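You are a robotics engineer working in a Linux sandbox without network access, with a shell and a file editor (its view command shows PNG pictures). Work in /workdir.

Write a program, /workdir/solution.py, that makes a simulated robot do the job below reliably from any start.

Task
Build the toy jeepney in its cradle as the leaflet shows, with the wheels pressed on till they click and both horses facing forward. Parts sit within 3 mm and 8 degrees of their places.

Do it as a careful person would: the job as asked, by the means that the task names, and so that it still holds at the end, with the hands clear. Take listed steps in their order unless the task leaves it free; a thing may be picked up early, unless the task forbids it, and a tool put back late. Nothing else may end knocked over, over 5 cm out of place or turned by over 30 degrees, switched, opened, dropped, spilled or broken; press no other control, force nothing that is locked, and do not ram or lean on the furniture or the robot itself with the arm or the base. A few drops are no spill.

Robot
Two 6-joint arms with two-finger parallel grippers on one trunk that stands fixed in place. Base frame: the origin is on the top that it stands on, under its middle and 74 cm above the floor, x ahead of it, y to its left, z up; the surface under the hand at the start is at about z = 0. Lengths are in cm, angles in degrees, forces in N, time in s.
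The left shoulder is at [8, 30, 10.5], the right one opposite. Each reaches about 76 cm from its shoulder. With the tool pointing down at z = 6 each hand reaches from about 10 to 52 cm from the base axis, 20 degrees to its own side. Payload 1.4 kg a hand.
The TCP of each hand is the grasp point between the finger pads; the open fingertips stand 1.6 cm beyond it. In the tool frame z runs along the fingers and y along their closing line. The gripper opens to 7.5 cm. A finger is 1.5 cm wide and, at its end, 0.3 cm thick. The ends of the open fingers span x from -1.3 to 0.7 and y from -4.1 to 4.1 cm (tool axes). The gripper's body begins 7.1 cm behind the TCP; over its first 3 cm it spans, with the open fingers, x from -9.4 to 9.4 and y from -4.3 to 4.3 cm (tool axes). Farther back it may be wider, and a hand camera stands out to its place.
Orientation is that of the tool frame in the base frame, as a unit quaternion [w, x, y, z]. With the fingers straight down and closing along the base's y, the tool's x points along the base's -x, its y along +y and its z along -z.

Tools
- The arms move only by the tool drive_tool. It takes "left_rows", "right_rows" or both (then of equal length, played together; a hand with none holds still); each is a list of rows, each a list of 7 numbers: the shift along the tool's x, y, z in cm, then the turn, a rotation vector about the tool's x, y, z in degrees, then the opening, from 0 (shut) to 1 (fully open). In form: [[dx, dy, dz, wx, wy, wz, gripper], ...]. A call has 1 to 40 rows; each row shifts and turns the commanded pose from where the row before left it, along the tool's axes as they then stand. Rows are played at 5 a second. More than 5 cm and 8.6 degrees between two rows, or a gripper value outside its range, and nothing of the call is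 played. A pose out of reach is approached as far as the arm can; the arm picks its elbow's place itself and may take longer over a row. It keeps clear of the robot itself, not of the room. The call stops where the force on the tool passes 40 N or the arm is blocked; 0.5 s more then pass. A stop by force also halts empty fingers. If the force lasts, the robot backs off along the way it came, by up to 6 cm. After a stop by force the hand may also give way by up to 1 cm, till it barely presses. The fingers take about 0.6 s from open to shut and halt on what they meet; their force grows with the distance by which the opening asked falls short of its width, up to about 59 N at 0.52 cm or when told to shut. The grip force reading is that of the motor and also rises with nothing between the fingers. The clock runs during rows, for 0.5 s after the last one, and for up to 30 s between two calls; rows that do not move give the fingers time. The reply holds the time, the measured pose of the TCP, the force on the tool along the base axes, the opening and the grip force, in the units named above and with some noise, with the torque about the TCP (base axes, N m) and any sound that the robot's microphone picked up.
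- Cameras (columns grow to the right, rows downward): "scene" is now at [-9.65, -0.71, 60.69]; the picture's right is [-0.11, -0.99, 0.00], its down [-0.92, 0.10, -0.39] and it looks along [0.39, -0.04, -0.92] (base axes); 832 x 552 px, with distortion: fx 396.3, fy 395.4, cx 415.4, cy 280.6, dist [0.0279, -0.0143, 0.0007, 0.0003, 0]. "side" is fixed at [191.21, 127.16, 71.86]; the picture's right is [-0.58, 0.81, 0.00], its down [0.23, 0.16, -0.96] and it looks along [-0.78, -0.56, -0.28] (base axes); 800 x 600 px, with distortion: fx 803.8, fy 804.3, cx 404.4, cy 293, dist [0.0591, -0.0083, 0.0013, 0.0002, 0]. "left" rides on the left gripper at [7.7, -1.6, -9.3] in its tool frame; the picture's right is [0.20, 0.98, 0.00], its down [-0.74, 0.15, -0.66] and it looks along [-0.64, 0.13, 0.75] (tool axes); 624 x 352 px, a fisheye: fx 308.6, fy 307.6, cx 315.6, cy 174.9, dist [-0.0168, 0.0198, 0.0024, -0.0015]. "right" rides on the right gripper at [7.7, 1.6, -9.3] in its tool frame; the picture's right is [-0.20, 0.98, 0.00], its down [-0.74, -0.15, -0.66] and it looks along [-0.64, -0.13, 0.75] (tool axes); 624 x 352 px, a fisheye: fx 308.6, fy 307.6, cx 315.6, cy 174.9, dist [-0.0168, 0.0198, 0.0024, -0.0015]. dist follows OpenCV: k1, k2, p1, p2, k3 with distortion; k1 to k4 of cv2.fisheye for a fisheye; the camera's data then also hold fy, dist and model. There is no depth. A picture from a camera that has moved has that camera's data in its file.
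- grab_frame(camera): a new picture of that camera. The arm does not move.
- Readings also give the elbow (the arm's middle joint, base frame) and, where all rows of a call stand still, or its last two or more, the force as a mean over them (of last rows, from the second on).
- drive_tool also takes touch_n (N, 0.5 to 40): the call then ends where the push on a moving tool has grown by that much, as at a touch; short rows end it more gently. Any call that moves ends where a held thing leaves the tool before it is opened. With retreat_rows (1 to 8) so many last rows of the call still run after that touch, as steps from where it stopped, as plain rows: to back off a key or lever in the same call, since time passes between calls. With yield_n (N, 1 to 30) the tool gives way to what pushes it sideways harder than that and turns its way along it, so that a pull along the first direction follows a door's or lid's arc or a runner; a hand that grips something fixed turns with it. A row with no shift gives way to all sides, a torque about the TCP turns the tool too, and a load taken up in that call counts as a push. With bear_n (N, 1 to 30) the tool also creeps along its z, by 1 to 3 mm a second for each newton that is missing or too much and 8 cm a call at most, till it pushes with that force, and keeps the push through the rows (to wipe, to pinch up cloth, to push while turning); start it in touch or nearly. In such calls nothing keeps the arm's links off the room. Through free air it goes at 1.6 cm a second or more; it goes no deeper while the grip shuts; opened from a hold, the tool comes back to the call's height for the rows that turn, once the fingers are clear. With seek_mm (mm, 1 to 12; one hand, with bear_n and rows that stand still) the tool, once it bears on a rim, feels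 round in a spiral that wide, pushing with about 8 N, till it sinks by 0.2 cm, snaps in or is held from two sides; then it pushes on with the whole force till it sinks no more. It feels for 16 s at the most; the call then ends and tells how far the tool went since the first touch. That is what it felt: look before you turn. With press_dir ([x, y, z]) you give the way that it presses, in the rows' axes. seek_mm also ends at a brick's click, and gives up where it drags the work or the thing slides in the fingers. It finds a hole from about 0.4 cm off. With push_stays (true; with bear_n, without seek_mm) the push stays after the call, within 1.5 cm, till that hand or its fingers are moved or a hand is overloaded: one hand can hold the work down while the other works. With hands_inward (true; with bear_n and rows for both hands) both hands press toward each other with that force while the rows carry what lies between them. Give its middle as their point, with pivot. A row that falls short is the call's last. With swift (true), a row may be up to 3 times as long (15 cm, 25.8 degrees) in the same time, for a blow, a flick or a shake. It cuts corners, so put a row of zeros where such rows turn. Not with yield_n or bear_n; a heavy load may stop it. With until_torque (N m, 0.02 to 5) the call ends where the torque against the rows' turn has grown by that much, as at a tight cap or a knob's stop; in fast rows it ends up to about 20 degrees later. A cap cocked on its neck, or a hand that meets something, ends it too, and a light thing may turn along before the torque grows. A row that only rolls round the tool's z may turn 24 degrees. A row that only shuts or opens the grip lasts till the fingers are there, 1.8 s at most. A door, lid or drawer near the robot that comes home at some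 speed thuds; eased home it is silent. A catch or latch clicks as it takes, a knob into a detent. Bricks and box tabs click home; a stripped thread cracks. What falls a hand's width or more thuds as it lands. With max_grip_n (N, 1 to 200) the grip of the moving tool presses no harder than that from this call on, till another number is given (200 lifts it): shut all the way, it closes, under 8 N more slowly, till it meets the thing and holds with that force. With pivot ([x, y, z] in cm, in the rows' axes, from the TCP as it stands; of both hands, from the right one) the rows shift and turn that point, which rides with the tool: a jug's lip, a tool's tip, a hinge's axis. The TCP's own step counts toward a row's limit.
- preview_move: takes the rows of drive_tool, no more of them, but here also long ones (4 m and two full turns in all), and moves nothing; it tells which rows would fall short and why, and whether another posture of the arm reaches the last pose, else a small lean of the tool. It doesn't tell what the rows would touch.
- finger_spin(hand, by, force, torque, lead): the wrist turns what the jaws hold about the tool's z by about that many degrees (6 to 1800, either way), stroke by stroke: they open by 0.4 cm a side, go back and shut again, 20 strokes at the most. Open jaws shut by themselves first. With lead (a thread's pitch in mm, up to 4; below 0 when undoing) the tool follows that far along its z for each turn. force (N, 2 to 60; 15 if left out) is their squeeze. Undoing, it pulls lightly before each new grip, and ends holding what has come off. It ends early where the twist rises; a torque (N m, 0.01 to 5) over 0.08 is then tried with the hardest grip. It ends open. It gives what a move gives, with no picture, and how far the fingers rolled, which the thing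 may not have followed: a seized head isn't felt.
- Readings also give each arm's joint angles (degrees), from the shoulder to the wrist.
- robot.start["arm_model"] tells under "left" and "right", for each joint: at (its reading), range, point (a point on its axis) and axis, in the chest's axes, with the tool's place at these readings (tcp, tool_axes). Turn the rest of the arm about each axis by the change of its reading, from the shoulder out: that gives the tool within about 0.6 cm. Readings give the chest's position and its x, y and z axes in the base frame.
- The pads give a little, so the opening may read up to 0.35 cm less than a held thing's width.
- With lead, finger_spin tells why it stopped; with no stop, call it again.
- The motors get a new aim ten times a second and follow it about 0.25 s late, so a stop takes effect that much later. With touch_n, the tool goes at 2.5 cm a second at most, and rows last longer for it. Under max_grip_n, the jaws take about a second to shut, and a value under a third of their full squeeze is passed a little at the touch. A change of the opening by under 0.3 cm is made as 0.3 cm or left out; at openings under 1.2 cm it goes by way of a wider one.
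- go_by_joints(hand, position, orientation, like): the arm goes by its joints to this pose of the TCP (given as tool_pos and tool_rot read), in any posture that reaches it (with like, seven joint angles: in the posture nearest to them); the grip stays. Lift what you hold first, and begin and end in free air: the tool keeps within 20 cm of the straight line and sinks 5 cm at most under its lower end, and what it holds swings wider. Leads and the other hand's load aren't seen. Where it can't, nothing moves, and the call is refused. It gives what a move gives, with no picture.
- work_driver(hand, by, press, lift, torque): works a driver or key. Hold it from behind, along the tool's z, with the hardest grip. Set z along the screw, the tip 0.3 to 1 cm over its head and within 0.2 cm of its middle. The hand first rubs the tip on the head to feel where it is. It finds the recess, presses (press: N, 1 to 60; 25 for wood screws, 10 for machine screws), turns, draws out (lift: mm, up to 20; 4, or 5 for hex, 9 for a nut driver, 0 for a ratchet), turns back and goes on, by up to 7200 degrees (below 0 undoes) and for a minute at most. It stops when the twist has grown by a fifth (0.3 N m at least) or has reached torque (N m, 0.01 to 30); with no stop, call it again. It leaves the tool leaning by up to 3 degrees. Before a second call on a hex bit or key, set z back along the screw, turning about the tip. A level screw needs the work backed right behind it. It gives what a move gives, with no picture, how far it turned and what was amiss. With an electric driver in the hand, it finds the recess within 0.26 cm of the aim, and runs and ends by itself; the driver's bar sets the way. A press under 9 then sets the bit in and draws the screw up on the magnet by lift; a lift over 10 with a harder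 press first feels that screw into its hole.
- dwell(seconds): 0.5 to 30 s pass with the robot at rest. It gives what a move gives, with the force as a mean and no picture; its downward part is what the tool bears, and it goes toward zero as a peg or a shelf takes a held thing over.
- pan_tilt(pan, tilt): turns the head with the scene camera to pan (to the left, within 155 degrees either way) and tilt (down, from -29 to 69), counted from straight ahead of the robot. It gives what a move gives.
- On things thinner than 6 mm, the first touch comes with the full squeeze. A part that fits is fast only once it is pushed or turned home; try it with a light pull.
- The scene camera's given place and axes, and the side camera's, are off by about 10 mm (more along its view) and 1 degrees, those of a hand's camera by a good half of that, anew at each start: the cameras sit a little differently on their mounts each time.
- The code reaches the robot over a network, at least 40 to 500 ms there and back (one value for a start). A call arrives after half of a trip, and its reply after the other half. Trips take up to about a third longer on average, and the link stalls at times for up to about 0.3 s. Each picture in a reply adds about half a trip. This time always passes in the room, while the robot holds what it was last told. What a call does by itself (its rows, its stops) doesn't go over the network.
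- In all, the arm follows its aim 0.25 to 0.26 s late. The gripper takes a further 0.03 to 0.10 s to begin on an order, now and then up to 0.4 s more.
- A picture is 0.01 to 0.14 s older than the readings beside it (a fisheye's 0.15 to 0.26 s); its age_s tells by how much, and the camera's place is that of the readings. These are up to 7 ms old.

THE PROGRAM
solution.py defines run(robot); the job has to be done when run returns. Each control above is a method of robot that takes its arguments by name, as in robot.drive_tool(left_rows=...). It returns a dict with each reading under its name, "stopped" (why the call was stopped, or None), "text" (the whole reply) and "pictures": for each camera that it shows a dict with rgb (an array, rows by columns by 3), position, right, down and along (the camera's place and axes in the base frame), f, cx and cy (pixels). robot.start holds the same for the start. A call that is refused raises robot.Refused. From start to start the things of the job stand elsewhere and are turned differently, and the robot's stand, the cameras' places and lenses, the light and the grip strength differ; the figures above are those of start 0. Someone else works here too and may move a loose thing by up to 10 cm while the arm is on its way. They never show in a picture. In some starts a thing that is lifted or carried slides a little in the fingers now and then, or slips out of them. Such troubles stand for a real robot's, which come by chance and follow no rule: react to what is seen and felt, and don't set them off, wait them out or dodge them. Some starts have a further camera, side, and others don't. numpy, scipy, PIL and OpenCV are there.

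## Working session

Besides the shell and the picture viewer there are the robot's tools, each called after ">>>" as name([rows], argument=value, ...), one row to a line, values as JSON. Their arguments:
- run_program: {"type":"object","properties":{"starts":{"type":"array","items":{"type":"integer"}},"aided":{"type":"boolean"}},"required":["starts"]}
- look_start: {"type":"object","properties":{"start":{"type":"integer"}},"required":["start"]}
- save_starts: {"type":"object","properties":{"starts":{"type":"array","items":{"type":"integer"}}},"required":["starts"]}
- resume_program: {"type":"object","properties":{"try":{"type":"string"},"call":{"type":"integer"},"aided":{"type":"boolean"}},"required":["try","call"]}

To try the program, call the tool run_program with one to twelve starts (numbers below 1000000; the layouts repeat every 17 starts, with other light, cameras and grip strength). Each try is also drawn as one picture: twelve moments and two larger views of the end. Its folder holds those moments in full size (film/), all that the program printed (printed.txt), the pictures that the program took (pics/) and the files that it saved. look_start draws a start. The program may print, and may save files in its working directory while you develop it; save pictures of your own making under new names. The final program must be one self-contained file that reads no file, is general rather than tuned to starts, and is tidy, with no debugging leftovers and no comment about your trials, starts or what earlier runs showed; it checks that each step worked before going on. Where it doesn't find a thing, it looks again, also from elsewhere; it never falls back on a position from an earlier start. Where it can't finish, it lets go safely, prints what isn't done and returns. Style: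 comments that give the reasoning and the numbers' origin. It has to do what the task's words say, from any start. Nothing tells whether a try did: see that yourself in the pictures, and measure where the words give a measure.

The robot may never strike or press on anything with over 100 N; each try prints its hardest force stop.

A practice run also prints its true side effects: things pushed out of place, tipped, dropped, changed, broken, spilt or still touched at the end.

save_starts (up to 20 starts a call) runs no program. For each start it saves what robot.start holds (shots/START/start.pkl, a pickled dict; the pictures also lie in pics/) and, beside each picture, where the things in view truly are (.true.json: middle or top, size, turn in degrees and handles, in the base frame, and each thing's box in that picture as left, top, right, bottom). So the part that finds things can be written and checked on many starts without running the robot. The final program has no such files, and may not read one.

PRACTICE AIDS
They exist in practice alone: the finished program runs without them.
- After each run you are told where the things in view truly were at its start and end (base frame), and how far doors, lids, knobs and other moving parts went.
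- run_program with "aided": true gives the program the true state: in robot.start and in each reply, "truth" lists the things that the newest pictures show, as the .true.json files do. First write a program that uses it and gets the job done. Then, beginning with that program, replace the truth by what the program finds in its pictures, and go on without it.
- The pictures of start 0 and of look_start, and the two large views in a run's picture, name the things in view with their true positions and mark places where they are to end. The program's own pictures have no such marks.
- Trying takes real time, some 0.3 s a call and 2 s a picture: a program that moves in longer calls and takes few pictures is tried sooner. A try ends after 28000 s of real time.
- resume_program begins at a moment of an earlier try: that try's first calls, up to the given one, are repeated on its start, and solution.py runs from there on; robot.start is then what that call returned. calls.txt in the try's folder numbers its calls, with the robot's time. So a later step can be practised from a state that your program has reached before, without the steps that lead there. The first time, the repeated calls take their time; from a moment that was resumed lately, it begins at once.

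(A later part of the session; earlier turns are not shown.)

```bash
cd /workdir; cat src/c_vision.py src/d_arm.py
```

```text
# ----------------------------------------------------------------------------------------------
# Pictures. A thing's pose is found by laying the edges of its shape on those in a hand camera's
# picture. A "scene" is a list of (shape, pose in the camera's frame), the thing sought first.
# ----------------------------------------------------------------------------------------------
QUARTER_TURN = np.array([[0.0, 1], [-1, 0]])
IMAGE_CIRCLE = 325      # px; the fisheye's picture is black outside this radius
TABLE_TINT = np.array([0.91, 1, 0.92])


def ramp(x, zero, one):
    return np.clip((x - zero) / (one - zero), 0, 1)


def colour_classes(image):
    """How well each pixel suits each colour class, for a picture with the table at 200."""
    hue, sat, val = cv2.split(cv2.cvtColor(cv2.GaussianBlur(image, (0, 0), 0.6) + 4, cv2.COLOR_RGB2HSV))

    def near(centre, inner, outer):
        return ramp(np.abs((hue - centre + 180) % 360 - 180), outer, inner)
    dark = ramp(val, 135, 85) * ramp(sat * val, 32, 18)
    classes = {TABLE: near(120, 45, 70) * ramp(sat, 0.5, 0.35) * ramp(val, 45, 90),
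               BLACK: dark, FINGER: dark, LIGHT: 1 - dark, ANY: np.full_like(val, 0.5),
               CHROME: 0.25 + 0.45 * ramp(val, 60, 130) * ramp(sat, 0.5, 0.25),
               WOOD: near(34, 7, 16) * ramp(sat, 0.22, 0.38) * ramp(val, 25, 50) * ramp(sat, 0.95, 0.75),
               RED: near(2, 12, 22) * ramp(sat, 0.25, 0.45) * ramp(val, 25, 50),
               YELLOW: near(44, 9, 16) * ramp(sat, 0.3, 0.55) * ramp(val, 35, 70),
               BLUE: near(222, 20, 35) * ramp(sat, 0.15, 0.35) * ramp(val, 15, 35),
               GREEN: near(140, 20, 35) * ramp(sat, 0.3, 0.48) * ramp(val, 15, 35),
               PAPER: near(25, 35, 55) * ramp(sat, 0.36, 0.26) * ramp(val, 85, 120)}
    # The sign is yellow, but its face pales under the lamps. Blurred edges of wood give such stripes too.
    pale = near(49, 7, 14) * ramp(sat, 0.1, 0.16) * ramp(val, 150, 200)
    classes[CREAM] = np.maximum(classes[YELLOW], cv2.morphologyEx(pale, cv2.MORPH_OPEN, np.ones((3, 3))))
    return (255 * np.stack([classes[c] for c in sorted(classes)], -1)).astype(np.uint8)


class Lens:
    def __init__(self, picture):
        self.size = np.array(picture["rgb"].shape[1::-1])
        self.focal, self.centre = np.array([picture["f"], picture["fy"]]), np.array([picture["cx"], picture["cy"]])
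        self.stretch = np.r_[np.asarray(picture["dist"])[::-1], 1]

    def project(self, P):
        r = np.hypot(P[..., 0], P[..., 1]) + 1e-9
        angle = np.arctan2(r, P[..., 2])
        return (angle * np.polyval(self.stretch, angle ** 2) / r)[..., None] * P[..., :2] * self.focal + self.centre

    def rays(self, pixels):
        u = (pixels - self.centre) / self.focal
        angle = r = np.linalg.norm(u, axis=-1) + 1e-9
        for _ in range(3):
            angle = r / np.polyval(self.stretch, angle ** 2)
        return np.concatenate([u * (np.sin(angle) / r)[..., None], np.cos(angle)[..., None]], -1)

    def shows(self, pixels, margin=5):
        return ((pixels > margin) & (pixels < self.size - 1 - margin)).all(-1) & \
               (np.linalg.norm(pixels - self.centre, axis=-1) < IMAGE_CIRCLE + 5 - margin)

    def flow(self, T, P):
        """How the pixels of a body's points P move with a small step of its pose T."""
        seen = apply(T, P)
        shifts = np.stack([self.project(seen + 1e-3 * axis) - self.project(seen) for axis in T[:3, :3].T], -1) * 1e3
        return np.concatenate([shifts, np.cross(P[:, None], shifts)], -1)


class View(Lens):
    def __init__(self, picture):
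        super().__init__(picture)
        # Exposure and colour cast vary; the lit part of the pale green table sets them right.
        image = picture["rgb"].astype(np.float32)
        spots = cv2.GaussianBlur(image, (0, 0), 2)[::4, ::4].reshape(-1, 3)
        red, green, blue = spots.T
        table = spots[(green > 1.01 * np.maximum(red, blue)) & (green < 1.3 * red) & (green > 70)]
        if len(table) > 100:
            lit = np.median(table[table[:, 1] >= np.percentile(table[:, 1], 60)], axis=0)
            image *= (200 / lit[1] * np.clip(TABLE_TINT * lit[1] / lit, 0.9, 1.1)).astype(np.float32)
        self.image = image
        self.classes = {0: colour_classes(self.image)}

    def suits(self, pixels, colours, blur=0):
        if blur not in self.classes:
            self.classes[blur] = cv2.blur(self.classes[0], (2 * blur + 1, 2 * blur + 1))
        x, y = np.moveaxis(np.clip(pixels + 0.5, 0, self.size - 1).astype(int), -1, 0)
        return self.classes[blur][y, x, colours] / np.float32(255)

    def colours(self, pixels):
        return cv2.remap(self.image, pixels.astype(np.float32), None, cv2.INTER_LINEAR,
                         borderMode=cv2.BORDER_REPLICATE)


def cast(scene, rays):
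    """For each ray: distance, index in the scene, colour class and normal of what it meets."""
    n = len(rays)
    depth, who, colour, normal = np.full(n, 1e3), np.full(n, -1), np.full(n, TABLE), np.zeros((n, 3))
    for index, (shape, T) in enumerate(scene):
        centre = apply(T, shape.centre)
        along = rays @ centre
        i = np.flatnonzero((centre @ centre - along ** 2 < shape.radius ** 2) & (along > -shape.radius))
        if len(i):
            d, face = shape.cast(inv(T)[:3, 3], rays[i] @ T[:3, :3])
            nearer = d < depth[i]
            i, face = i[nearer], face[nearer]
            depth[i], who[i], colour[i] = d[nearer], index, shape.colour[face]
            normal[i] = shape.normal[face] @ T[:3, :3].T
    return depth, who, colour, normal


class Edges:
    """Points on the edges of a scene's first thing that should show, about `gap` pixels apart."""

    def __init__(self, lens, scene, gap, most=400):
        shape, T = scene[0]
        facing = shape.normal @ inv(T)[:3, 3] > shape.offset
        one, other = facing[shape.face1], facing[shape.face2]
        shown = np.where(shape.smooth, one != other, one | other)
        A, B = apply(T, shape.a[shown]), apply(T, shape.b[shown])
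        ends = np.r_[0, np.cumsum(np.linalg.norm(unit(A) - unit(B), axis=1) * lens.focal[0])]
        gap = max(gap, ends[-1] / (3 * most))
        marks = np.arange(gap / 2, ends[-1], gap)
        k = np.searchsorted(ends, marks) - 1
        P = A[k] + (B - A)[k] * ((marks - ends[k]) / np.diff(ends)[k])[:, None]
        pixels = lens.project(P)
        normal = unit(lens.project(P + 0.01 * unit(B - A)[k]) - pixels) @ QUARTER_TURN
        keep = lens.shows(pixels) & (P[:, 2] > 1)
        P, pixels, normal = P[keep], pixels[keep], normal[keep]

        # Rays just either side tell whether an edge is hidden, and which colours meet at it.
        def beside(offset):
            hits = cast(scene, lens.rays(np.vstack([pixels - offset * normal, pixels + offset * normal])))
            return (h.reshape(2, len(pixels), *h.shape[1:]) for h in hits)
        depth, who, colour, face = beside(0.7)
        distance = np.linalg.norm(P, axis=1)
        slack = 0.2 + distance / 200
        own = (who == 0) & (np.abs(depth - distance) < slack)
        step = (colour[0] != colour[1]) | ((face[0] * face[1]).sum(1) < 0.8) | (np.ptp(depth, axis=0) > 2 * slack)
        keep = own.any(0) & (depth.min(0) > distance - slack) & step
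        self.points, pixels, normal, colour = apply(inv(T), P[keep]), pixels[keep], normal[keep], colour[:, keep]

        # Creases may not show at all, thin stripes blur and chrome takes any colour: they count less.
        _, _, farther, _ = beside(2.5)
        self.plain = colour[0] != colour[1]
        broad = (farther == colour).all(0) & ~np.isin(colour, (CHROME, ANY)).any(0)
        self.trust = np.where(self.plain, np.where(broad, 1, 0.35), 0.12)
        self.length = self.trust.sum() * gap
        colour[(colour == TABLE) & (colour[::-1] == FINGER)] = LIGHT    # the room may be behind a finger
        self.pixels, self.normal, self.colour = pixels, normal, colour
        self.flow = lens.flow(T, self.points)
        self.across = np.einsum("na,nak->nk", self.normal, self.flow)

    def doubt(self, cov):
        """How far (px) the edges may be off for this covariance of the pose."""
        return np.sqrt(np.einsum("nak,kl,nal->", self.flow, cov, self.flow) / len(self.flow))

    def find(self, view, reach):
        """For each point, the offset (px) and quality (0..1) of the best edge within `reach`."""
        offsets = np.arange(-reach - 1.5, reach + 1.6, 0.5)
        line = self.pixels[:, None] + offsets[:, None] * self.normal[:, None]
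        profile = sum(view.colours(line + side * (self.normal @ QUARTER_TURN)[:, None]) for side in (-1.5, 0, 1.5)) / 3
        change = profile[:, 4:] - profile[:, :-4] + profile[:, 3:-1] - profile[:, 1:-3]
        strength = np.linalg.norm(change, axis=2) / 1.5
        before, here, after = strength[:, :-2], strength[:, 1:-1], strength[:, 2:]
        offsets, line = offsets[3:-3], line[:, 3:-3]
        peak = offsets + 0.25 * (before - after) / np.minimum(before - 2 * here + after, -1e-6)
        quality = ((here >= before) & (here > after)) / (1 + ((10 + 0.06 * profile[:, 3:-3].mean(2)) / (here + 1e-6)) ** 2)

        # The right colours have to lie on the right sides, and black is darker than all else.
        (aa, ab), (ba, bb) = [[view.suits(line + side * self.normal[:, None], colour[:, None])
                               for side in (-2, 2)] for colour in self.colour]
        quality *= (0.1 + np.sqrt(aa * bb)) * np.where(aa - ab + bb - ba < -0.1, 0.1, 1)
        dark = np.isin(self.colour, (BLACK, FINGER)).astype(int)
        quality *= np.where((dark[0] - dark[1])[:, None] * change[:, 1:-1].sum(2) < 0, 0.1, 1)
        best = np.arange(len(line)), (quality * np.exp(-(offsets / reach) ** 2)).argmax(1)
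        return np.clip(peak[best], -reach, reach), quality[best]


def presence(view, scene):
    """The share of the first thing's pixels that look more like it than like what is behind it.
    This needs no sharp edges. It is a half if too little shows to tell, or only chrome."""
    shape, T = scene[0]
    P = apply(T, shape.centre + (shape.hi.max(0) - shape.centre) * np.random.default_rng(0).uniform(-0.9, 0.9, (400, 3)))
    P = P[view.shows(view.project(P)) & (P[:, 2] > 1)]
    (_, who, own, _), behind = cast(scene, unit(P)), cast(scene[1:], unit(P))[2]
    use = (who == 0) & (own != behind) & ~np.isin(own, (CHROME, ANY))
    if use.sum() < 60:
        return 0.5
    pixels = view.project(P[use])
    return np.mean(view.suits(pixels, own[use]) > np.maximum(view.suits(pixels, behind[use]) - 0.1, 0.3))


def lettering(view, T):
    """How well the face of a sign at T shows its word upright, and how well upside down.
    The word is 4.4 by 0.65 cm and is compared at 20 px a cm."""
    ink = cv2.putText(np.zeros((60, 400), np.uint8), "PALENGKE", (8, 52), cv2.FONT_HERSHEY_SIMPLEX, 2, 255, 8)
    x, y, w, h = cv2.boundingRect(ink)
    word = np.pad(cv2.resize(ink[y:y + h, x:x + w], (88, 13), interpolation=cv2.INTER_AREA), 3)
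    word, face = cv2.GaussianBlur(word.astype(np.float32), (0, 0), 1.2), np.sign(inv(T)[0, 3])
    grid = np.stack(np.meshgrid(face * np.arange(-52, 53), np.arange(40, 11, -1)), -1) / 20
    dark = -view.colours(view.project(apply(T, np.insert(grid, 0, 0.33 * face, axis=2))))[..., 1]
    return [cv2.matchTemplate(np.rot90(dark, k).copy(), word, cv2.TM_CCOEFF_NORMED).max() for k in (0, 2)]


def rough_step(view, scene, cov, rng):
    """Searches within `cov` for the step that best brings the colours to their sides of the edges.
    Gives the step, its merit (0..1) and the width (px) of the edges that were used."""
    edges = Edges(view, scene, 3, most=130)
    use = edges.plain
    if use.sum() < 6:
        return np.zeros(6), 0, 0
    pixels, normal, flow, (inner, outer) = edges.pixels[use], edges.normal[use], edges.flow[use], edges.colour[:, use]
    blur = int(np.clip(min(edges.doubt(cov) / 3, pixels.std(0).mean() / 5), 1, 5))
    mean, spread, stiffness = np.zeros(6), 2 * cov, np.linalg.inv(cov)
    for count in (400, 150, 150, 150, 150):
        steps = np.vstack([mean, mean + rng.standard_normal((count, 6)) @ np.linalg.cholesky(spread).T])
        moved = pixels + (steps @ flow.reshape(-1, 6).T).reshape(len(steps), -1, 2)
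        merit = (view.suits(moved - (blur + 0.5) * normal, inner, blur) *
                 view.suits(moved + (blur + 0.5) * normal, outer, blur)) @ edges.trust[use] / edges.trust[use].sum()
        best = steps[np.argsort(0.001 * ((steps @ stiffness) * steps).sum(1) - merit)[:20]]
        mean, spread = best.mean(0), 0.8 * np.cov(best.T) + 0.2 * spread
    return best[0], merit.max(), blur


class Match:
    """The pose of a scene's first thing, which is expected there within the covariance `cov`."""
    LEAST = 10          # edge points needed to say anything
    EDGE_ERROR = 0.6    # px; neighbouring points share their errors, so at most 40 count in full

    def __init__(self, view, scene, cov):
        (shape, start), others = scene[0], scene[1:]
        self.pose, self.score, self.length = start, 0, 0
        edges = Edges(view, scene, 3)
        if len(edges.pixels) < self.LEAST:
            return
        doubt, rng, scale = edges.doubt(cov), np.random.default_rng(0), 1
        if edges.length < 15 + 4 * doubt:       # a scrap of a thing fits in too many places
            return
        while doubt * scale > 2.5:
            step, _, blur = rough_step(view, [(shape, self.pose)] + others, cov * scale ** 2, rng)
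            self.pose, scale = self.pose @ twist(step), min(scale / 3, 1.5 * blur / doubt)

        # Rounded edges and errors of the shapes come to about 0.5 mm, which is a pixel at 14 cm.
        stiffness = np.linalg.inv(cov)
        coarse = np.clip(14 / np.median(np.linalg.norm(apply(start, edges.points), axis=1)), 1, 2)
        for reach in coarse * np.array((5, 3.5, 2.5) if doubt > 1.2 else (3.5, 2.5)):
            if self.pose is not start:
                edges = Edges(view, [(shape, self.pose)] + others, 3)
            if len(edges.pixels) < self.LEAST:
                return
            offset, quality = edges.find(view, reach)
            weight = quality * np.sqrt(edges.trust)
            weight *= min(1, 40 / (weight.sum() + 1e-9)) / (coarse * self.EDGE_ERROR) ** 2
            so_far, step = untwist(inv(start) @ self.pose), np.zeros(6)
            for _ in range(5):
                robust = weight / (1 + (3 * (offset - edges.across @ step) / reach) ** 2) ** 2
                self.info = (edges.across.T * robust) @ edges.across
                step = np.linalg.solve(self.info + stiffness, edges.across.T @ (robust * offset) - stiffness @ so_far)
            self.pose = self.pose @ twist(step)
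        fits = quality * np.exp(-((offset - edges.across @ step) / coarse) ** 2 / 2)
        self.step = untwist(inv(start) @ self.pose)
        self.surprise = np.sqrt(self.step @ stiffness @ self.step)      # in standard deviations
        self.score = np.average(fits, weights=edges.trust)
        self.length = edges.length

    @property
    def evidence(self):
        """Edges that are laid anywhere on a busy picture score up to about 0.25."""
        return (self.score - 0.25) * np.sqrt(self.length)


# ----------------------------------------------------------------------------------------------
# Kinematics. Joints here are (slew, shoulder, elbow, pitch, swing, roll), alike for both arms,
# with swing 0 for a straight wrist. The lengths are those of robot.start["arm_model"].
# ----------------------------------------------------------------------------------------------
SHOULDER, UPPER_ARM, WRIST = (2.0, 10.5), 26.4, 7.4
FOREARM, FOREARM_RISE = np.hypot(24.5, 6.0), np.arctan2(6.0, 24.5)
WRIST_IN_TOOL = np.array([-4.41, 0, -16.63])
LEVEL_TOOL = np.array([[0.0, 0, 1], [0, 1, 0], [-1, 0, 0]])


def turns(axis, angles):
    R = np.zeros((len(angles), 3, 3))
    i, j = (axis + 1) % 3, (axis + 2) % 3
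    R[:, axis, axis] = 1
    R[:, i, i] = R[:, j, j] = np.cos(angles)
    R[:, j, i], R[:, i, j] = np.sin(angles), -np.sin(angles)
    return R


class Linkage:
    """Forward and inverse kinematics of one arm, for many postures at once."""

    def __init__(self, model):
        used = [0, 1, 3, 4, 5, 6]
        self.foot = np.r_[model["point"][0][:2], 0.0]
        spans = np.array(model["range"])[used] - np.array([0, 0, 0, 0, 90, 0])[:, None]
        spans[0] *= model["axis"][0][2]
        self.low, self.high = np.sort(spans * DEG, axis=1).T

    def forward(self, q):
        """Tool poses; the places of shoulder, elbow, pitch joint and wrist; the swing axis."""
        q = np.atleast_2d(q)
        slew = turns(2, q[:, 0])
        forearm, pitch = q[:, 1] + q[:, 2] - np.pi / 2 - FOREARM_RISE, q[:, 1:4].sum(1) - np.pi / 2
        joints = [self.foot + slew @ np.array([SHOULDER[0], 0, SHOULDER[1]])]
        for length, dip in ((UPPER_ARM, q[:, 1] - np.pi / 2), (FOREARM, forearm), (WRIST, pitch)):
            link = slew @ turns(1, dip)
            joints.append(joints[-1] + length * link[:, :, 0])
        T = np.tile(np.eye(4), (len(q), 1, 1))
        T[:, :3, :3] = link @ turns(2, q[:, 4]) @ turns(0, q[:, 5]) @ LEVEL_TOOL
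        T[:, :3, 3] = joints[-1] - T[:, :3, :3] @ WRIST_IN_TOOL
        return T, np.stack(joints, 1), link[:, :, 2]

    def inverse(self, T, bias=0):
        """Joint readings for tool poses, if the joints stand `bias` beyond them; and their room."""
        T = np.reshape(T, (-1, 4, 4))
        w = T[:, :3, 3] + T[:, :3, :3] @ WRIST_IN_TOOL - self.foot
        middle = (self.low[0] + self.high[0]) / 2
        slew = (np.arctan2(w[:, 1], w[:, 0]) - middle + np.pi) % (2 * np.pi) + middle - np.pi
        R = turns(2, -slew) @ T[:, :3, :3] @ LEVEL_TOOL.T
        pitch, swing = np.arctan2(-R[:, 2, 0], R[:, 0, 0]), np.arcsin(np.clip(R[:, 1, 0], -1, 1))
        roll = np.arctan2(-R[:, 1, 2], R[:, 1, 1])
        out = np.hypot(w[:, 0], w[:, 1]) - WRIST * np.cos(pitch) - SHOULDER[0]
        up = w[:, 2] + WRIST * np.sin(pitch) - SHOULDER[1]
        cos_bend = (out ** 2 + up ** 2 - UPPER_ARM ** 2 - FOREARM ** 2) / (2 * UPPER_ARM * FOREARM)
        bend = np.arccos(np.clip(cos_bend, -1, 1))
        shoulder = np.arctan2(out, up) - np.arctan2(FOREARM * np.sin(bend), UPPER_ARM + FOREARM * np.cos(bend))
        elbow = bend + FOREARM_RISE
        q = np.c_[slew, shoulder, elbow, pitch + np.pi / 2 - shoulder - elbow, swing, roll]
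        return q - bias, np.where(np.abs(cos_bend) < 1, self.room(q - bias), -1)

    def jacobian(self, q):
        """How the tool moves, in its own axes, with each joint."""
        nearby = self.forward(q + 1e-4 * np.eye(7, 6, -1))[0]
        steps = inv(nearby[0]) @ nearby[1:] * 1e4
        return np.c_[steps[:, :3, 3], steps[:, [2, 0, 1], [1, 2, 0]]].T

    def room(self, q):
        """Distance (rad) from the limits. A straight elbow counts as one, and so does a wrist within
        7 cm of the slew axis, where small steps of the tool ask for great ones of that joint."""
        forearm, pitch = q[:, 1] + q[:, 2] - FOREARM_RISE, q[:, 1:4].sum(1)
        out = SHOULDER[0] + UPPER_ARM * np.sin(q[:, 1]) + FOREARM * np.sin(forearm) + WRIST * np.sin(pitch)
        return np.c_[q - self.low, self.high - q, (q[:, 2] - FOREARM_RISE) / 3, (out - 7) / 15].min(1)
```

```bash
cd /workdir; cat src/e_belief.py src/f_world.py
```

```text
# ----------------------------------------------------------------------------------------------
# Belief. One Kalman filter holds the arms' errors and the poses of all things. So every picture
# also calibrates the arm, and the doubt about "this part, seen from that slot" is always known.
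# ----------------------------------------------------------------------------------------------
def spread(cm, degrees):
    return np.r_[np.broadcast_to(cm, 3), np.broadcast_to(degrees, 3) * DEG]


class Belief:
    SIZE = 200

    def __init__(self):
        self.cov, self.members, self.used = np.zeros((self.SIZE, self.SIZE)), [], 0

    def enrol(self, member, count):
        self.members.append(member)
        self.used += count
        return slice(self.used - count, self.used)

    def rewrite(self, slot, rows, noise):
        """The errors in `slot` become `rows` times the present errors, plus fresh noise."""
        self.cov[slot] = rows @ self.cov
        self.cov[:, slot] = self.cov @ rows.T
        self.cov[slot, slot] += noise

    def between(self, a, b):
        """The pose of b in the frame of a, and how it depends on the errors."""
        (A, by_a), (B, by_b) = a.locate(), b.locate()
        T = inv(A) @ B
        return T, by_b - adjoint(inv(T)) @ by_a

    def doubt(self, rows):
        return rows @ self.cov @ rows.T

    def learn(self, rows, cov, step, info):
        """Takes in a fit that began with covariance `cov`, made `step` and brought `info`."""
        gain = self.cov @ rows.T
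        change = gain @ np.linalg.solve(cov, step)
        self.cov -= gain @ np.linalg.solve(np.eye(len(step)) + info @ cov, info) @ gain.T
        self.cov = (self.cov + self.cov.T) / 2
        for member in self.members:
            member.nudge(change[member.slot])


class Thing:
    """A body whose pose is reckoned in its holder's frame: table (None), hand or other thing."""

    def __init__(self, belief, kind):
        self.belief, self.kind, self.shape = belief, kind, SHAPES.get(kind)
        self.slot = belief.enrol(self, 6)
        self.holder, self.local, self.lost = None, None, False

    @property
    def chain(self):
        """The things that carry it, from the table or hand on, and then itself."""
        return [*self.holder.chain, self] if isinstance(self.holder, Thing) else [self]

    @property
    def placed(self):
        """It has a pose, even if only the one where it was last seen."""
        return self.chain[0].local is not None

    @property
    def known(self):
        return self.placed and not any(link.lost for link in self.chain)

    @property
    def pose(self):
        return self.local if self.holder is None else self.holder.pose @ self.local

    def locate(self):
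        T, rows = (np.eye(4), np.zeros((6, Belief.SIZE))) if self.holder is None else self.holder.locate()
        rows = adjoint(inv(self.local)) @ rows
        rows[:, self.slot] += np.eye(6)
        return T @ self.local, rows

    def nudge(self, step):
        if self.local is not None:
            self.local = self.local @ twist(step)

    def noise(self, sigma):
        """The covariance, in its own axes, for these deviations along its holder's axes.
        A thing in a hand turns about the pads."""
        turn = adjoint(inv(self.local) @ shift(PAD if isinstance(self.holder, Hand) else self.local[:3, 3]))
        return turn @ np.diag(sigma ** 2) @ turn.T

    def put(self, holder, local, sigma):
        """Forgets what was known and starts afresh."""
        self.holder, self.local, self.lost = holder, local, False
        self.belief.rewrite(self.slot, np.zeros((6, Belief.SIZE)), self.noise(sigma))

    def hand_to(self, holder, sigma):
        """Changes the holder; the thing stays where it is, within `sigma`."""
        self.local, rows = self.locate() if holder is None else self.belief.between(holder, self)
        self.holder = holder
        self.belief.rewrite(self.slot, rows, self.noise(sigma))

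    def gripped_by(self, hand, grip, sigma):
        """The pads centre the thing and turn it into line with them; the rest of its pose stays."""
        kept, (T, rows) = np.array([1, 0, 1, 0, 1, 0]), self.belief.between(hand, self)
        off = untwist(shift(-PAD) @ T @ grip @ shift(PAD))
        self.holder, self.local = hand, shift(PAD) @ twist(kept * off) @ shift(-PAD) @ inv(grip)
        rows = adjoint(inv(self.local) @ shift(PAD)) @ np.diag(kept) @ adjoint(shift(-PAD) @ T) @ rows
        self.belief.rewrite(self.slot, rows, self.noise(sigma))

    def turn(self, T):
        """It is where it was thought to be, but turned in a way that its outline doesn't show."""
        self.local = self.local @ T
        self.belief.rewrite(self.slot, adjoint(inv(T)) @ np.eye(Belief.SIZE)[self.slot], 0)

    def fall(self):
        """It has left the fingers and lies somewhere below them."""
        T = self.pose
        self.holder, self.local, self.lost = None, shift(-apply(T, self.shape.a)[:, 2].min() * UP) @ T, True

    def loosen(self, sigma):
        self.belief.cov[self.slot, self.slot] += self.noise(sigma)


class Hand:
    """Where the fingers truly are, given the joint readings. The errors are those of the joints'
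    zeros, their sag under gravity, the arm's foot, and a rest that changes with the posture."""
    DRIFT = spread(0.08, 0.2)
    MASSES = np.array([1.3, 1.0, 0.7, 0.8]) * 0.098     # upper arm, forearm, wrist, hand; N m per cm

    def __init__(self, belief, model):
        self.belief, self.links = belief, Linkage(model)
        self.slot = belief.enrol(self, 24)
        self.errors, self.q, self.width = np.zeros(24), None, None
        zero, sag = np.full(6, 2.0 * DEG), np.array([0, 0.1, 0.15, 0.6, 0.6, 0.6]) * DEG
        belief.cov[self.slot, self.slot] = np.diag(np.r_[zero, sag, spread(0.2, 0.3), self.DRIFT] ** 2)

    def nudge(self, step):
        self.errors += step

    def stand_at(self, q, width):
        if self.q is not None and q is not self.q:
            kept = 0.98 * np.exp(-np.linalg.norm(q - self.q) / 0.5)
            drift = slice(self.slot.stop - 6, self.slot.stop)
            self.errors[18:] *= kept
            self.belief.rewrite(drift, kept * np.eye(Belief.SIZE)[drift], np.diag(self.DRIFT ** 2) * (1 - kept ** 2))
        self.q, self.width = q, width

    def torques(self, q):
        T, joints, _ = self.links.forward(q + 1e-4 * np.eye(7, 6, -1))
        heights = np.c_[(joints[:, :2, 2] + joints[:, 1:3, 2]) / 2, joints[:, 3, 2], (T @ [1, 0, -9, 1])[:, 2]]
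        return (heights[0] - heights[1:]) @ self.MASSES * 1e4

    def bias(self, q):
        return self.errors[:6] + self.errors[6:12] * self.torques(q)

    def pose_at(self, q):
        return twist(self.errors[12:18]) @ self.links.forward(q + self.bias(q))[0][0] @ twist(self.errors[18:])

    def postures(self, T):
        """Joint readings and their room for many true tool poses; good to a few millimetres."""
        return self.links.inverse(inv(twist(self.errors[12:18])) @ T, self.bias(self.q))

    def posture(self, T):
        """The same for one pose, but exact."""
        q, T = self.q, inv(twist(self.errors[12:18])) @ T @ inv(twist(self.errors[18:]))
        for _ in range(3):
            (q,), (room,) = self.links.inverse(T, self.bias(q))
        return q, room

    @property
    def pose(self):
        return self.pose_at(self.q)

    @property
    def shape(self):
        return hand_shape(round(self.width, 2))

    def locate(self):
        T, by_joint = self.pose, self.links.jacobian(self.q + self.bias(self.q))
        rows = np.zeros((6, Belief.SIZE))
        rows[:, self.slot] = np.c_[by_joint, by_joint * self.torques(self.q), adjoint(inv(T)), np.eye(6)]
        return T, rows


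# ----------------------------------------------------------------------------------------------
# The world: which things there are, finding them in pictures, and following them.
# ----------------------------------------------------------------------------------------------
Shot = collections.namedtuple("Shot", "hand q width view")

KEY_COLOUR = {"leaflet": PAPER, "chassis": BLACK, "left board": WOOD, "right board": WOOD, "roof": BLUE,
              "bonnet": RED, "bench": GREEN, "sign": CREAM, "wheel": BLACK, "panel": YELLOW, "windscreen": RED,
              "horse": CHROME}
LOOK_ALIKE_TURNED = ("bench", "sign", "panel", "windscreen")     # by half a turn about z
STAY_LEVEL = ("chassis", "left board", "right board")
ON_TABLE = spread((2, 2, 0.03), (0.2, 0.2, 12))
MODEL_ERROR = np.diag(spread(0.015, 0.1) ** 2)      # what no number of pictures averages out
SIZE_ERROR = 0.04       # cm; blur swells or shrinks an outline, which passes for a change of distance
NUDGED = [spread((0.25, 0.25, 0.1), (1, 1, 2)), spread((1, 1, 0.3), (3, 3, 10))]
SLID = [spread((0.3, 0.02, 0.3), (0.5, 6, 0.5)), spread((0.8, 0.05, 0.8), (2, 20, 2))]
GOOD_SCORE = 0.35
# Small plain boxes fit on scraps of other things, so they have to fit better to count as found.
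SCORE_TO_FIND = collections.defaultdict(lambda: 0.42, sign=0.62, bench=0.5)


def quaternion_pose(reading, name):
    return pose(Rotation.from_quat(np.roll(reading[name + "_tool_rot"], -1)).as_matrix(), reading[name + "_tool_pos"])


class World:
    def __init__(self, start):
        self.belief, self.things, self.hands, self.fenced_off = Belief(), [], {}, []
        for name in ("left", "right"):
            hand = self.hands[name] = Hand(self.belief, start["arm_model"][name])
            picture = start["pictures"][name]
            axes = Rotation.from_matrix(np.c_[picture["right"], picture["down"], picture["along"]]).as_matrix()
            hand.name, hand.lens = name, Lens(picture)
            hand.camera = Thing(self.belief, "camera")
            hand.camera.put(hand, inv(quaternion_pose(start, name)) @ pose(axes, picture["position"]), spread(0.5, 0.6))
        self.fixtures = [(POLE, np.eye(4))] + [(FOOT, shift(hand.links.foot)) for hand in self.hands.values()]

    def add(self, kind):
        self.things.append(Thing(self.belief, kind))
        return self.things[-1]

    def bodies(self, without=()):
        return self.fixtures + [(t.shape, t.pose) for t in self.things if t.known and t not in without]

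    def obstacles(self, without=()):
        """A thing that is lost may well be about where it was, so that place is shunned too."""
        return self.fixtures + self.fenced_off + [(t.shape, t.pose) for t in self.things if t.placed and t not in without]

    def on_table(self, places, margin):
        """The table surely spans the outline round all that stands on it."""
        corners = np.vstack([apply(T, shape.skin) for shape, T in self.bodies()])
        outline = cv2.convexHull(corners[corners[:, 2] < 1.5, :2].astype(np.float32))
        return np.array([cv2.pointPolygonTest(outline, (float(x), float(y)), True) > margin for x, y, _ in places])

    def scene(self, hand, without=()):
        """All that the hand's camera may see, in its frame."""
        to_camera, mount = inv(hand.camera.pose), inv(hand.camera.local)
        own = [(SLIDES, mount)] + [(hand.shape, mount)] * (hand not in without)
        return own + [(shape, to_camera @ T) for shape, T in self.bodies(without)]

    def match(self, shot, thing, more_doubt=0):
        shot.hand.stand_at(shot.q, shot.width)
        T, rows = self.belief.between(shot.hand.camera, thing)
        cov = self.belief.doubt(rows) + MODEL_ERROR + more_doubt
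        sight = (thing.shape.centre - inv(T)[:3, 3]) * SIZE_ERROR / thing.shape.radius
        cov[:3, :3] += np.outer(sight, sight)
        scene = [(thing.shape, T)] + self.scene(shot.hand, [thing])
        match = Match(shot.view, scene, cov)
        match.rows, match.cov, match.scene = rows, cov, scene
        return match

    def track(self, shot, thing, match=None):
        """Corrects the belief by this picture. True if the thing is where it should be, False if
        it is not, None if the picture can't tell."""
        match = match or self.match(shot, thing)
        found = bool(match.score > GOOD_SCORE and match.surprise < 6)
        trace("track", self, shot, thing, match, found)
        if found:
            self.belief.learn(match.rows, match.cov, match.step, match.info)
            return True
        # A board that has been moved still covers most of its old place; its long edges decide.
        if thing in self.hands.values() or not match.length:
            return None
        gone = match.length > 250 if thing.kind.endswith("board") else presence(shot.view, match.scene) < 0.5
        return False if gone else None

    def follow(self, shot, thing):
        """Tracks a thing that may have been nudged, or may have slid in the fingers."""
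        match = self.match(shot, thing)
        if match.length and (match.score < 0.55 or match.surprise > 4):
            sigmas = SLID if isinstance(thing.holder, Hand) else NUDGED
            if thing.kind in STAY_LEVEL:
                sigmas = [sigma * (1, 1, 0, 0, 0, 1) for sigma in sigmas]
            score, k = max((self.match(shot, thing, thing.noise(sigma)).score, k) for k, sigma in enumerate(sigmas))
            if score > max(0.45, match.score + (0.12 if match.surprise < 4 else -0.02)):
                thing.loosen(sigmas[k])
                match = None
        return self.track(shot, thing, match)

    def track_in(self, shots, thing):
        """Tracks a thing through several pictures, the clearest first; counts those that show it."""
        def clearness(shot):
            shot.hand.stand_at(shot.q, shot.width)
            scene = [(thing.shape, inv(shot.hand.camera.pose) @ thing.pose)] + self.scene(shot.hand, [thing])
            return Edges(shot.view, scene, 3, most=60).length
        return sum(bool(self.track(shot, thing)) for shot in sorted(shots, key=clearness, reverse=True)[:4])

    def read_sign(self, shot, sign):
        """Whether the sign's word can be read; if it stands on its head, the belief is set right."""
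        shot.hand.stand_at(shot.q, shot.width)
        upright, inverted = lettering(shot.view, inv(shot.hand.camera.pose) @ sign.pose)
        legible = max(upright, inverted) > 0.62 and abs(upright - inverted) > 0.1
        trace("read", upright, inverted)
        if legible and inverted > upright:
            sign.turn(pose(rot([np.pi, 0, 0]), 2 * sign.shape.centre))
        return legible

    def blobs(self, shot, thing):
        """Patches of the thing's colour that nothing known accounts for: (merit, place on the table)."""
        hand, view, stride = shot.hand, shot.view, 2
        hand.stand_at(shot.q, shot.width)
        camera, classes = hand.camera.pose, view.classes[0][::stride, ::stride]
        colour = KEY_COLOUR[thing.kind]
        mask = classes[..., TABLE] < 100 if colour == CHROME else classes[..., colour] > 150
        if colour in (YELLOW, CREAM):
            mask &= classes[..., colour] > classes[..., WOOD]
        pixels = np.c_[columns, rows] * stride
        rays = view.rays(pixels)
        down = -(rays @ camera[2, :3])
        distance = (camera[2, 3] - thing.shape.centre[2]) / np.maximum(down, 1e-3)
        places = apply(camera, rays * distance[:, None])
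        keep = np.flatnonzero(view.shows(pixels) & (np.linalg.norm(places[:, :2] - (25, 20), axis=1) < 85))
        expected = cast(self.scene(hand, [thing]), rays[keep])[2]
        taken = keep[(expected != TABLE) & ((expected != WOOD) | (colour in (WOOD, CHROME)))]
        known = np.zeros(mask.shape, np.uint8)      # with a rim, since known things are a little off
        known[rows[taken], columns[taken]] = 1
        keep = keep[cv2.dilate(known, np.ones((3, 3)))[rows[keep], columns[keep]] == 0]
        mask = np.zeros(mask.shape, np.uint8)
        mask[rows[keep], columns[keep]] = 1
        labels = cv2.connectedComponents(cv2.dilate(mask, np.ones((3, 3))))[1][rows[keep], columns[keep]]
        sides = np.sort(thing.shape.hi.max(0) - thing.shape.lo.min(0))
        for label in np.flatnonzero(np.bincount(labels) > 5):
            i = keep[labels == label]
            share = (distance[i] ** 2).sum() * (stride / view.focal[0]) ** 2 / (sides[1] * sides[2])
            if 0.08 < share < 2.5:
                yield np.sqrt(len(i)) * min(share, 0.8, 0.8 / share), np.median(places[i, :2], axis=0)

    def fit_at(self, shot, thing, shape, place, rests):
        """The best match for a thing that lies near `place` in one of these ways, turned anyhow."""
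        shot.hand.stand_at(shot.q, shot.width)
        others, rng, tries = self.scene(shot.hand, [thing]), np.random.default_rng(0), []
        (camera, by_camera), loose = shot.hand.camera.locate(), max(0.8, shape.radius / 5)
        for rest in rests:
            half_turn = thing.kind in LOOK_ALIKE_TURNED and rest[2, 2] > 0.9
            for yaw in np.arange(0, 180 if half_turn else 360, 30) * DEG:
                T = flat(*place, yaw) @ rest
                own = adjoint(pose(T[:3, :3].T))
                cov = own @ np.diag(spread((loose, loose, 0.1), (1, 1, 12)) ** 2) @ own.T
                cov += self.belief.doubt(adjoint(inv(T) @ camera) @ by_camera)
                step, merit, _ = rough_step(shot.view, [(shape, inv(camera) @ T)] + others, cov, rng)
                tries.append((merit, inv(camera) @ T @ twist(step), cov, rest))
        matches = []
        for _, T, cov, rest in sorted(tries, key=lambda t: -t[0])[:4]:
            match = Match(shot.view, [(shape, T)] + others, cov / 3)
            T = camera @ match.pose @ inv(rest)
            eye, middle = camera[:3, 3], camera[:3] @ match.pose @ [*shape.centre, 1]
            middle = eye + (middle - eye) * (eye[2] - apply(rest, shape.centre)[2]) / (eye[2] - middle[2])
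            match.shot, match.lying = shot, flat(*middle[:2], yaw_of(T)) @ rest
            matches.append(match)
        return max(matches, key=lambda match: match.evidence)

    def find(self, thing, shots, rests, shape=None, where=None):
        """Searches the pictures for a thing that lies on the table, at places that `where` allows.
        Gives the score of the find, or 0."""
        thing.lost = True
        blobs = [(merit, k, place) for k, shot in enumerate(shots) for merit, place in self.blobs(shot, thing)
                 if where is None or where(place)]
        matches = []
        for _, k, place in sorted(blobs, key=lambda blob: -blob[0])[:8]:
            matches.append(self.fit_at(shots[k], thing, shape or thing.shape, place, rests))
            trace("fit", self, shots[k], thing, matches[-1], place)
            if sum(match.score > 0.5 for match in matches) > 1:
                break
        matches = [match for match in matches if match.score > SCORE_TO_FIND[thing.kind] and match.evidence > 1]
        best = max(matches, key=lambda match: match.evidence, default=None)
        if best is None:
            return 0
        thing.put(None, best.lying, ON_TABLE)
        best.shot.hand.stand_at(best.shot.q, best.shot.width)
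        T, rows = self.belief.between(best.shot.hand.camera, thing)
        cov, info = self.belief.doubt(rows) + MODEL_ERROR, best.info / 4
        step = np.linalg.solve(np.linalg.inv(cov) + info, info @ untwist(inv(T) @ best.pose))
        self.belief.learn(rows, cov, step, info)
        return best.score
```

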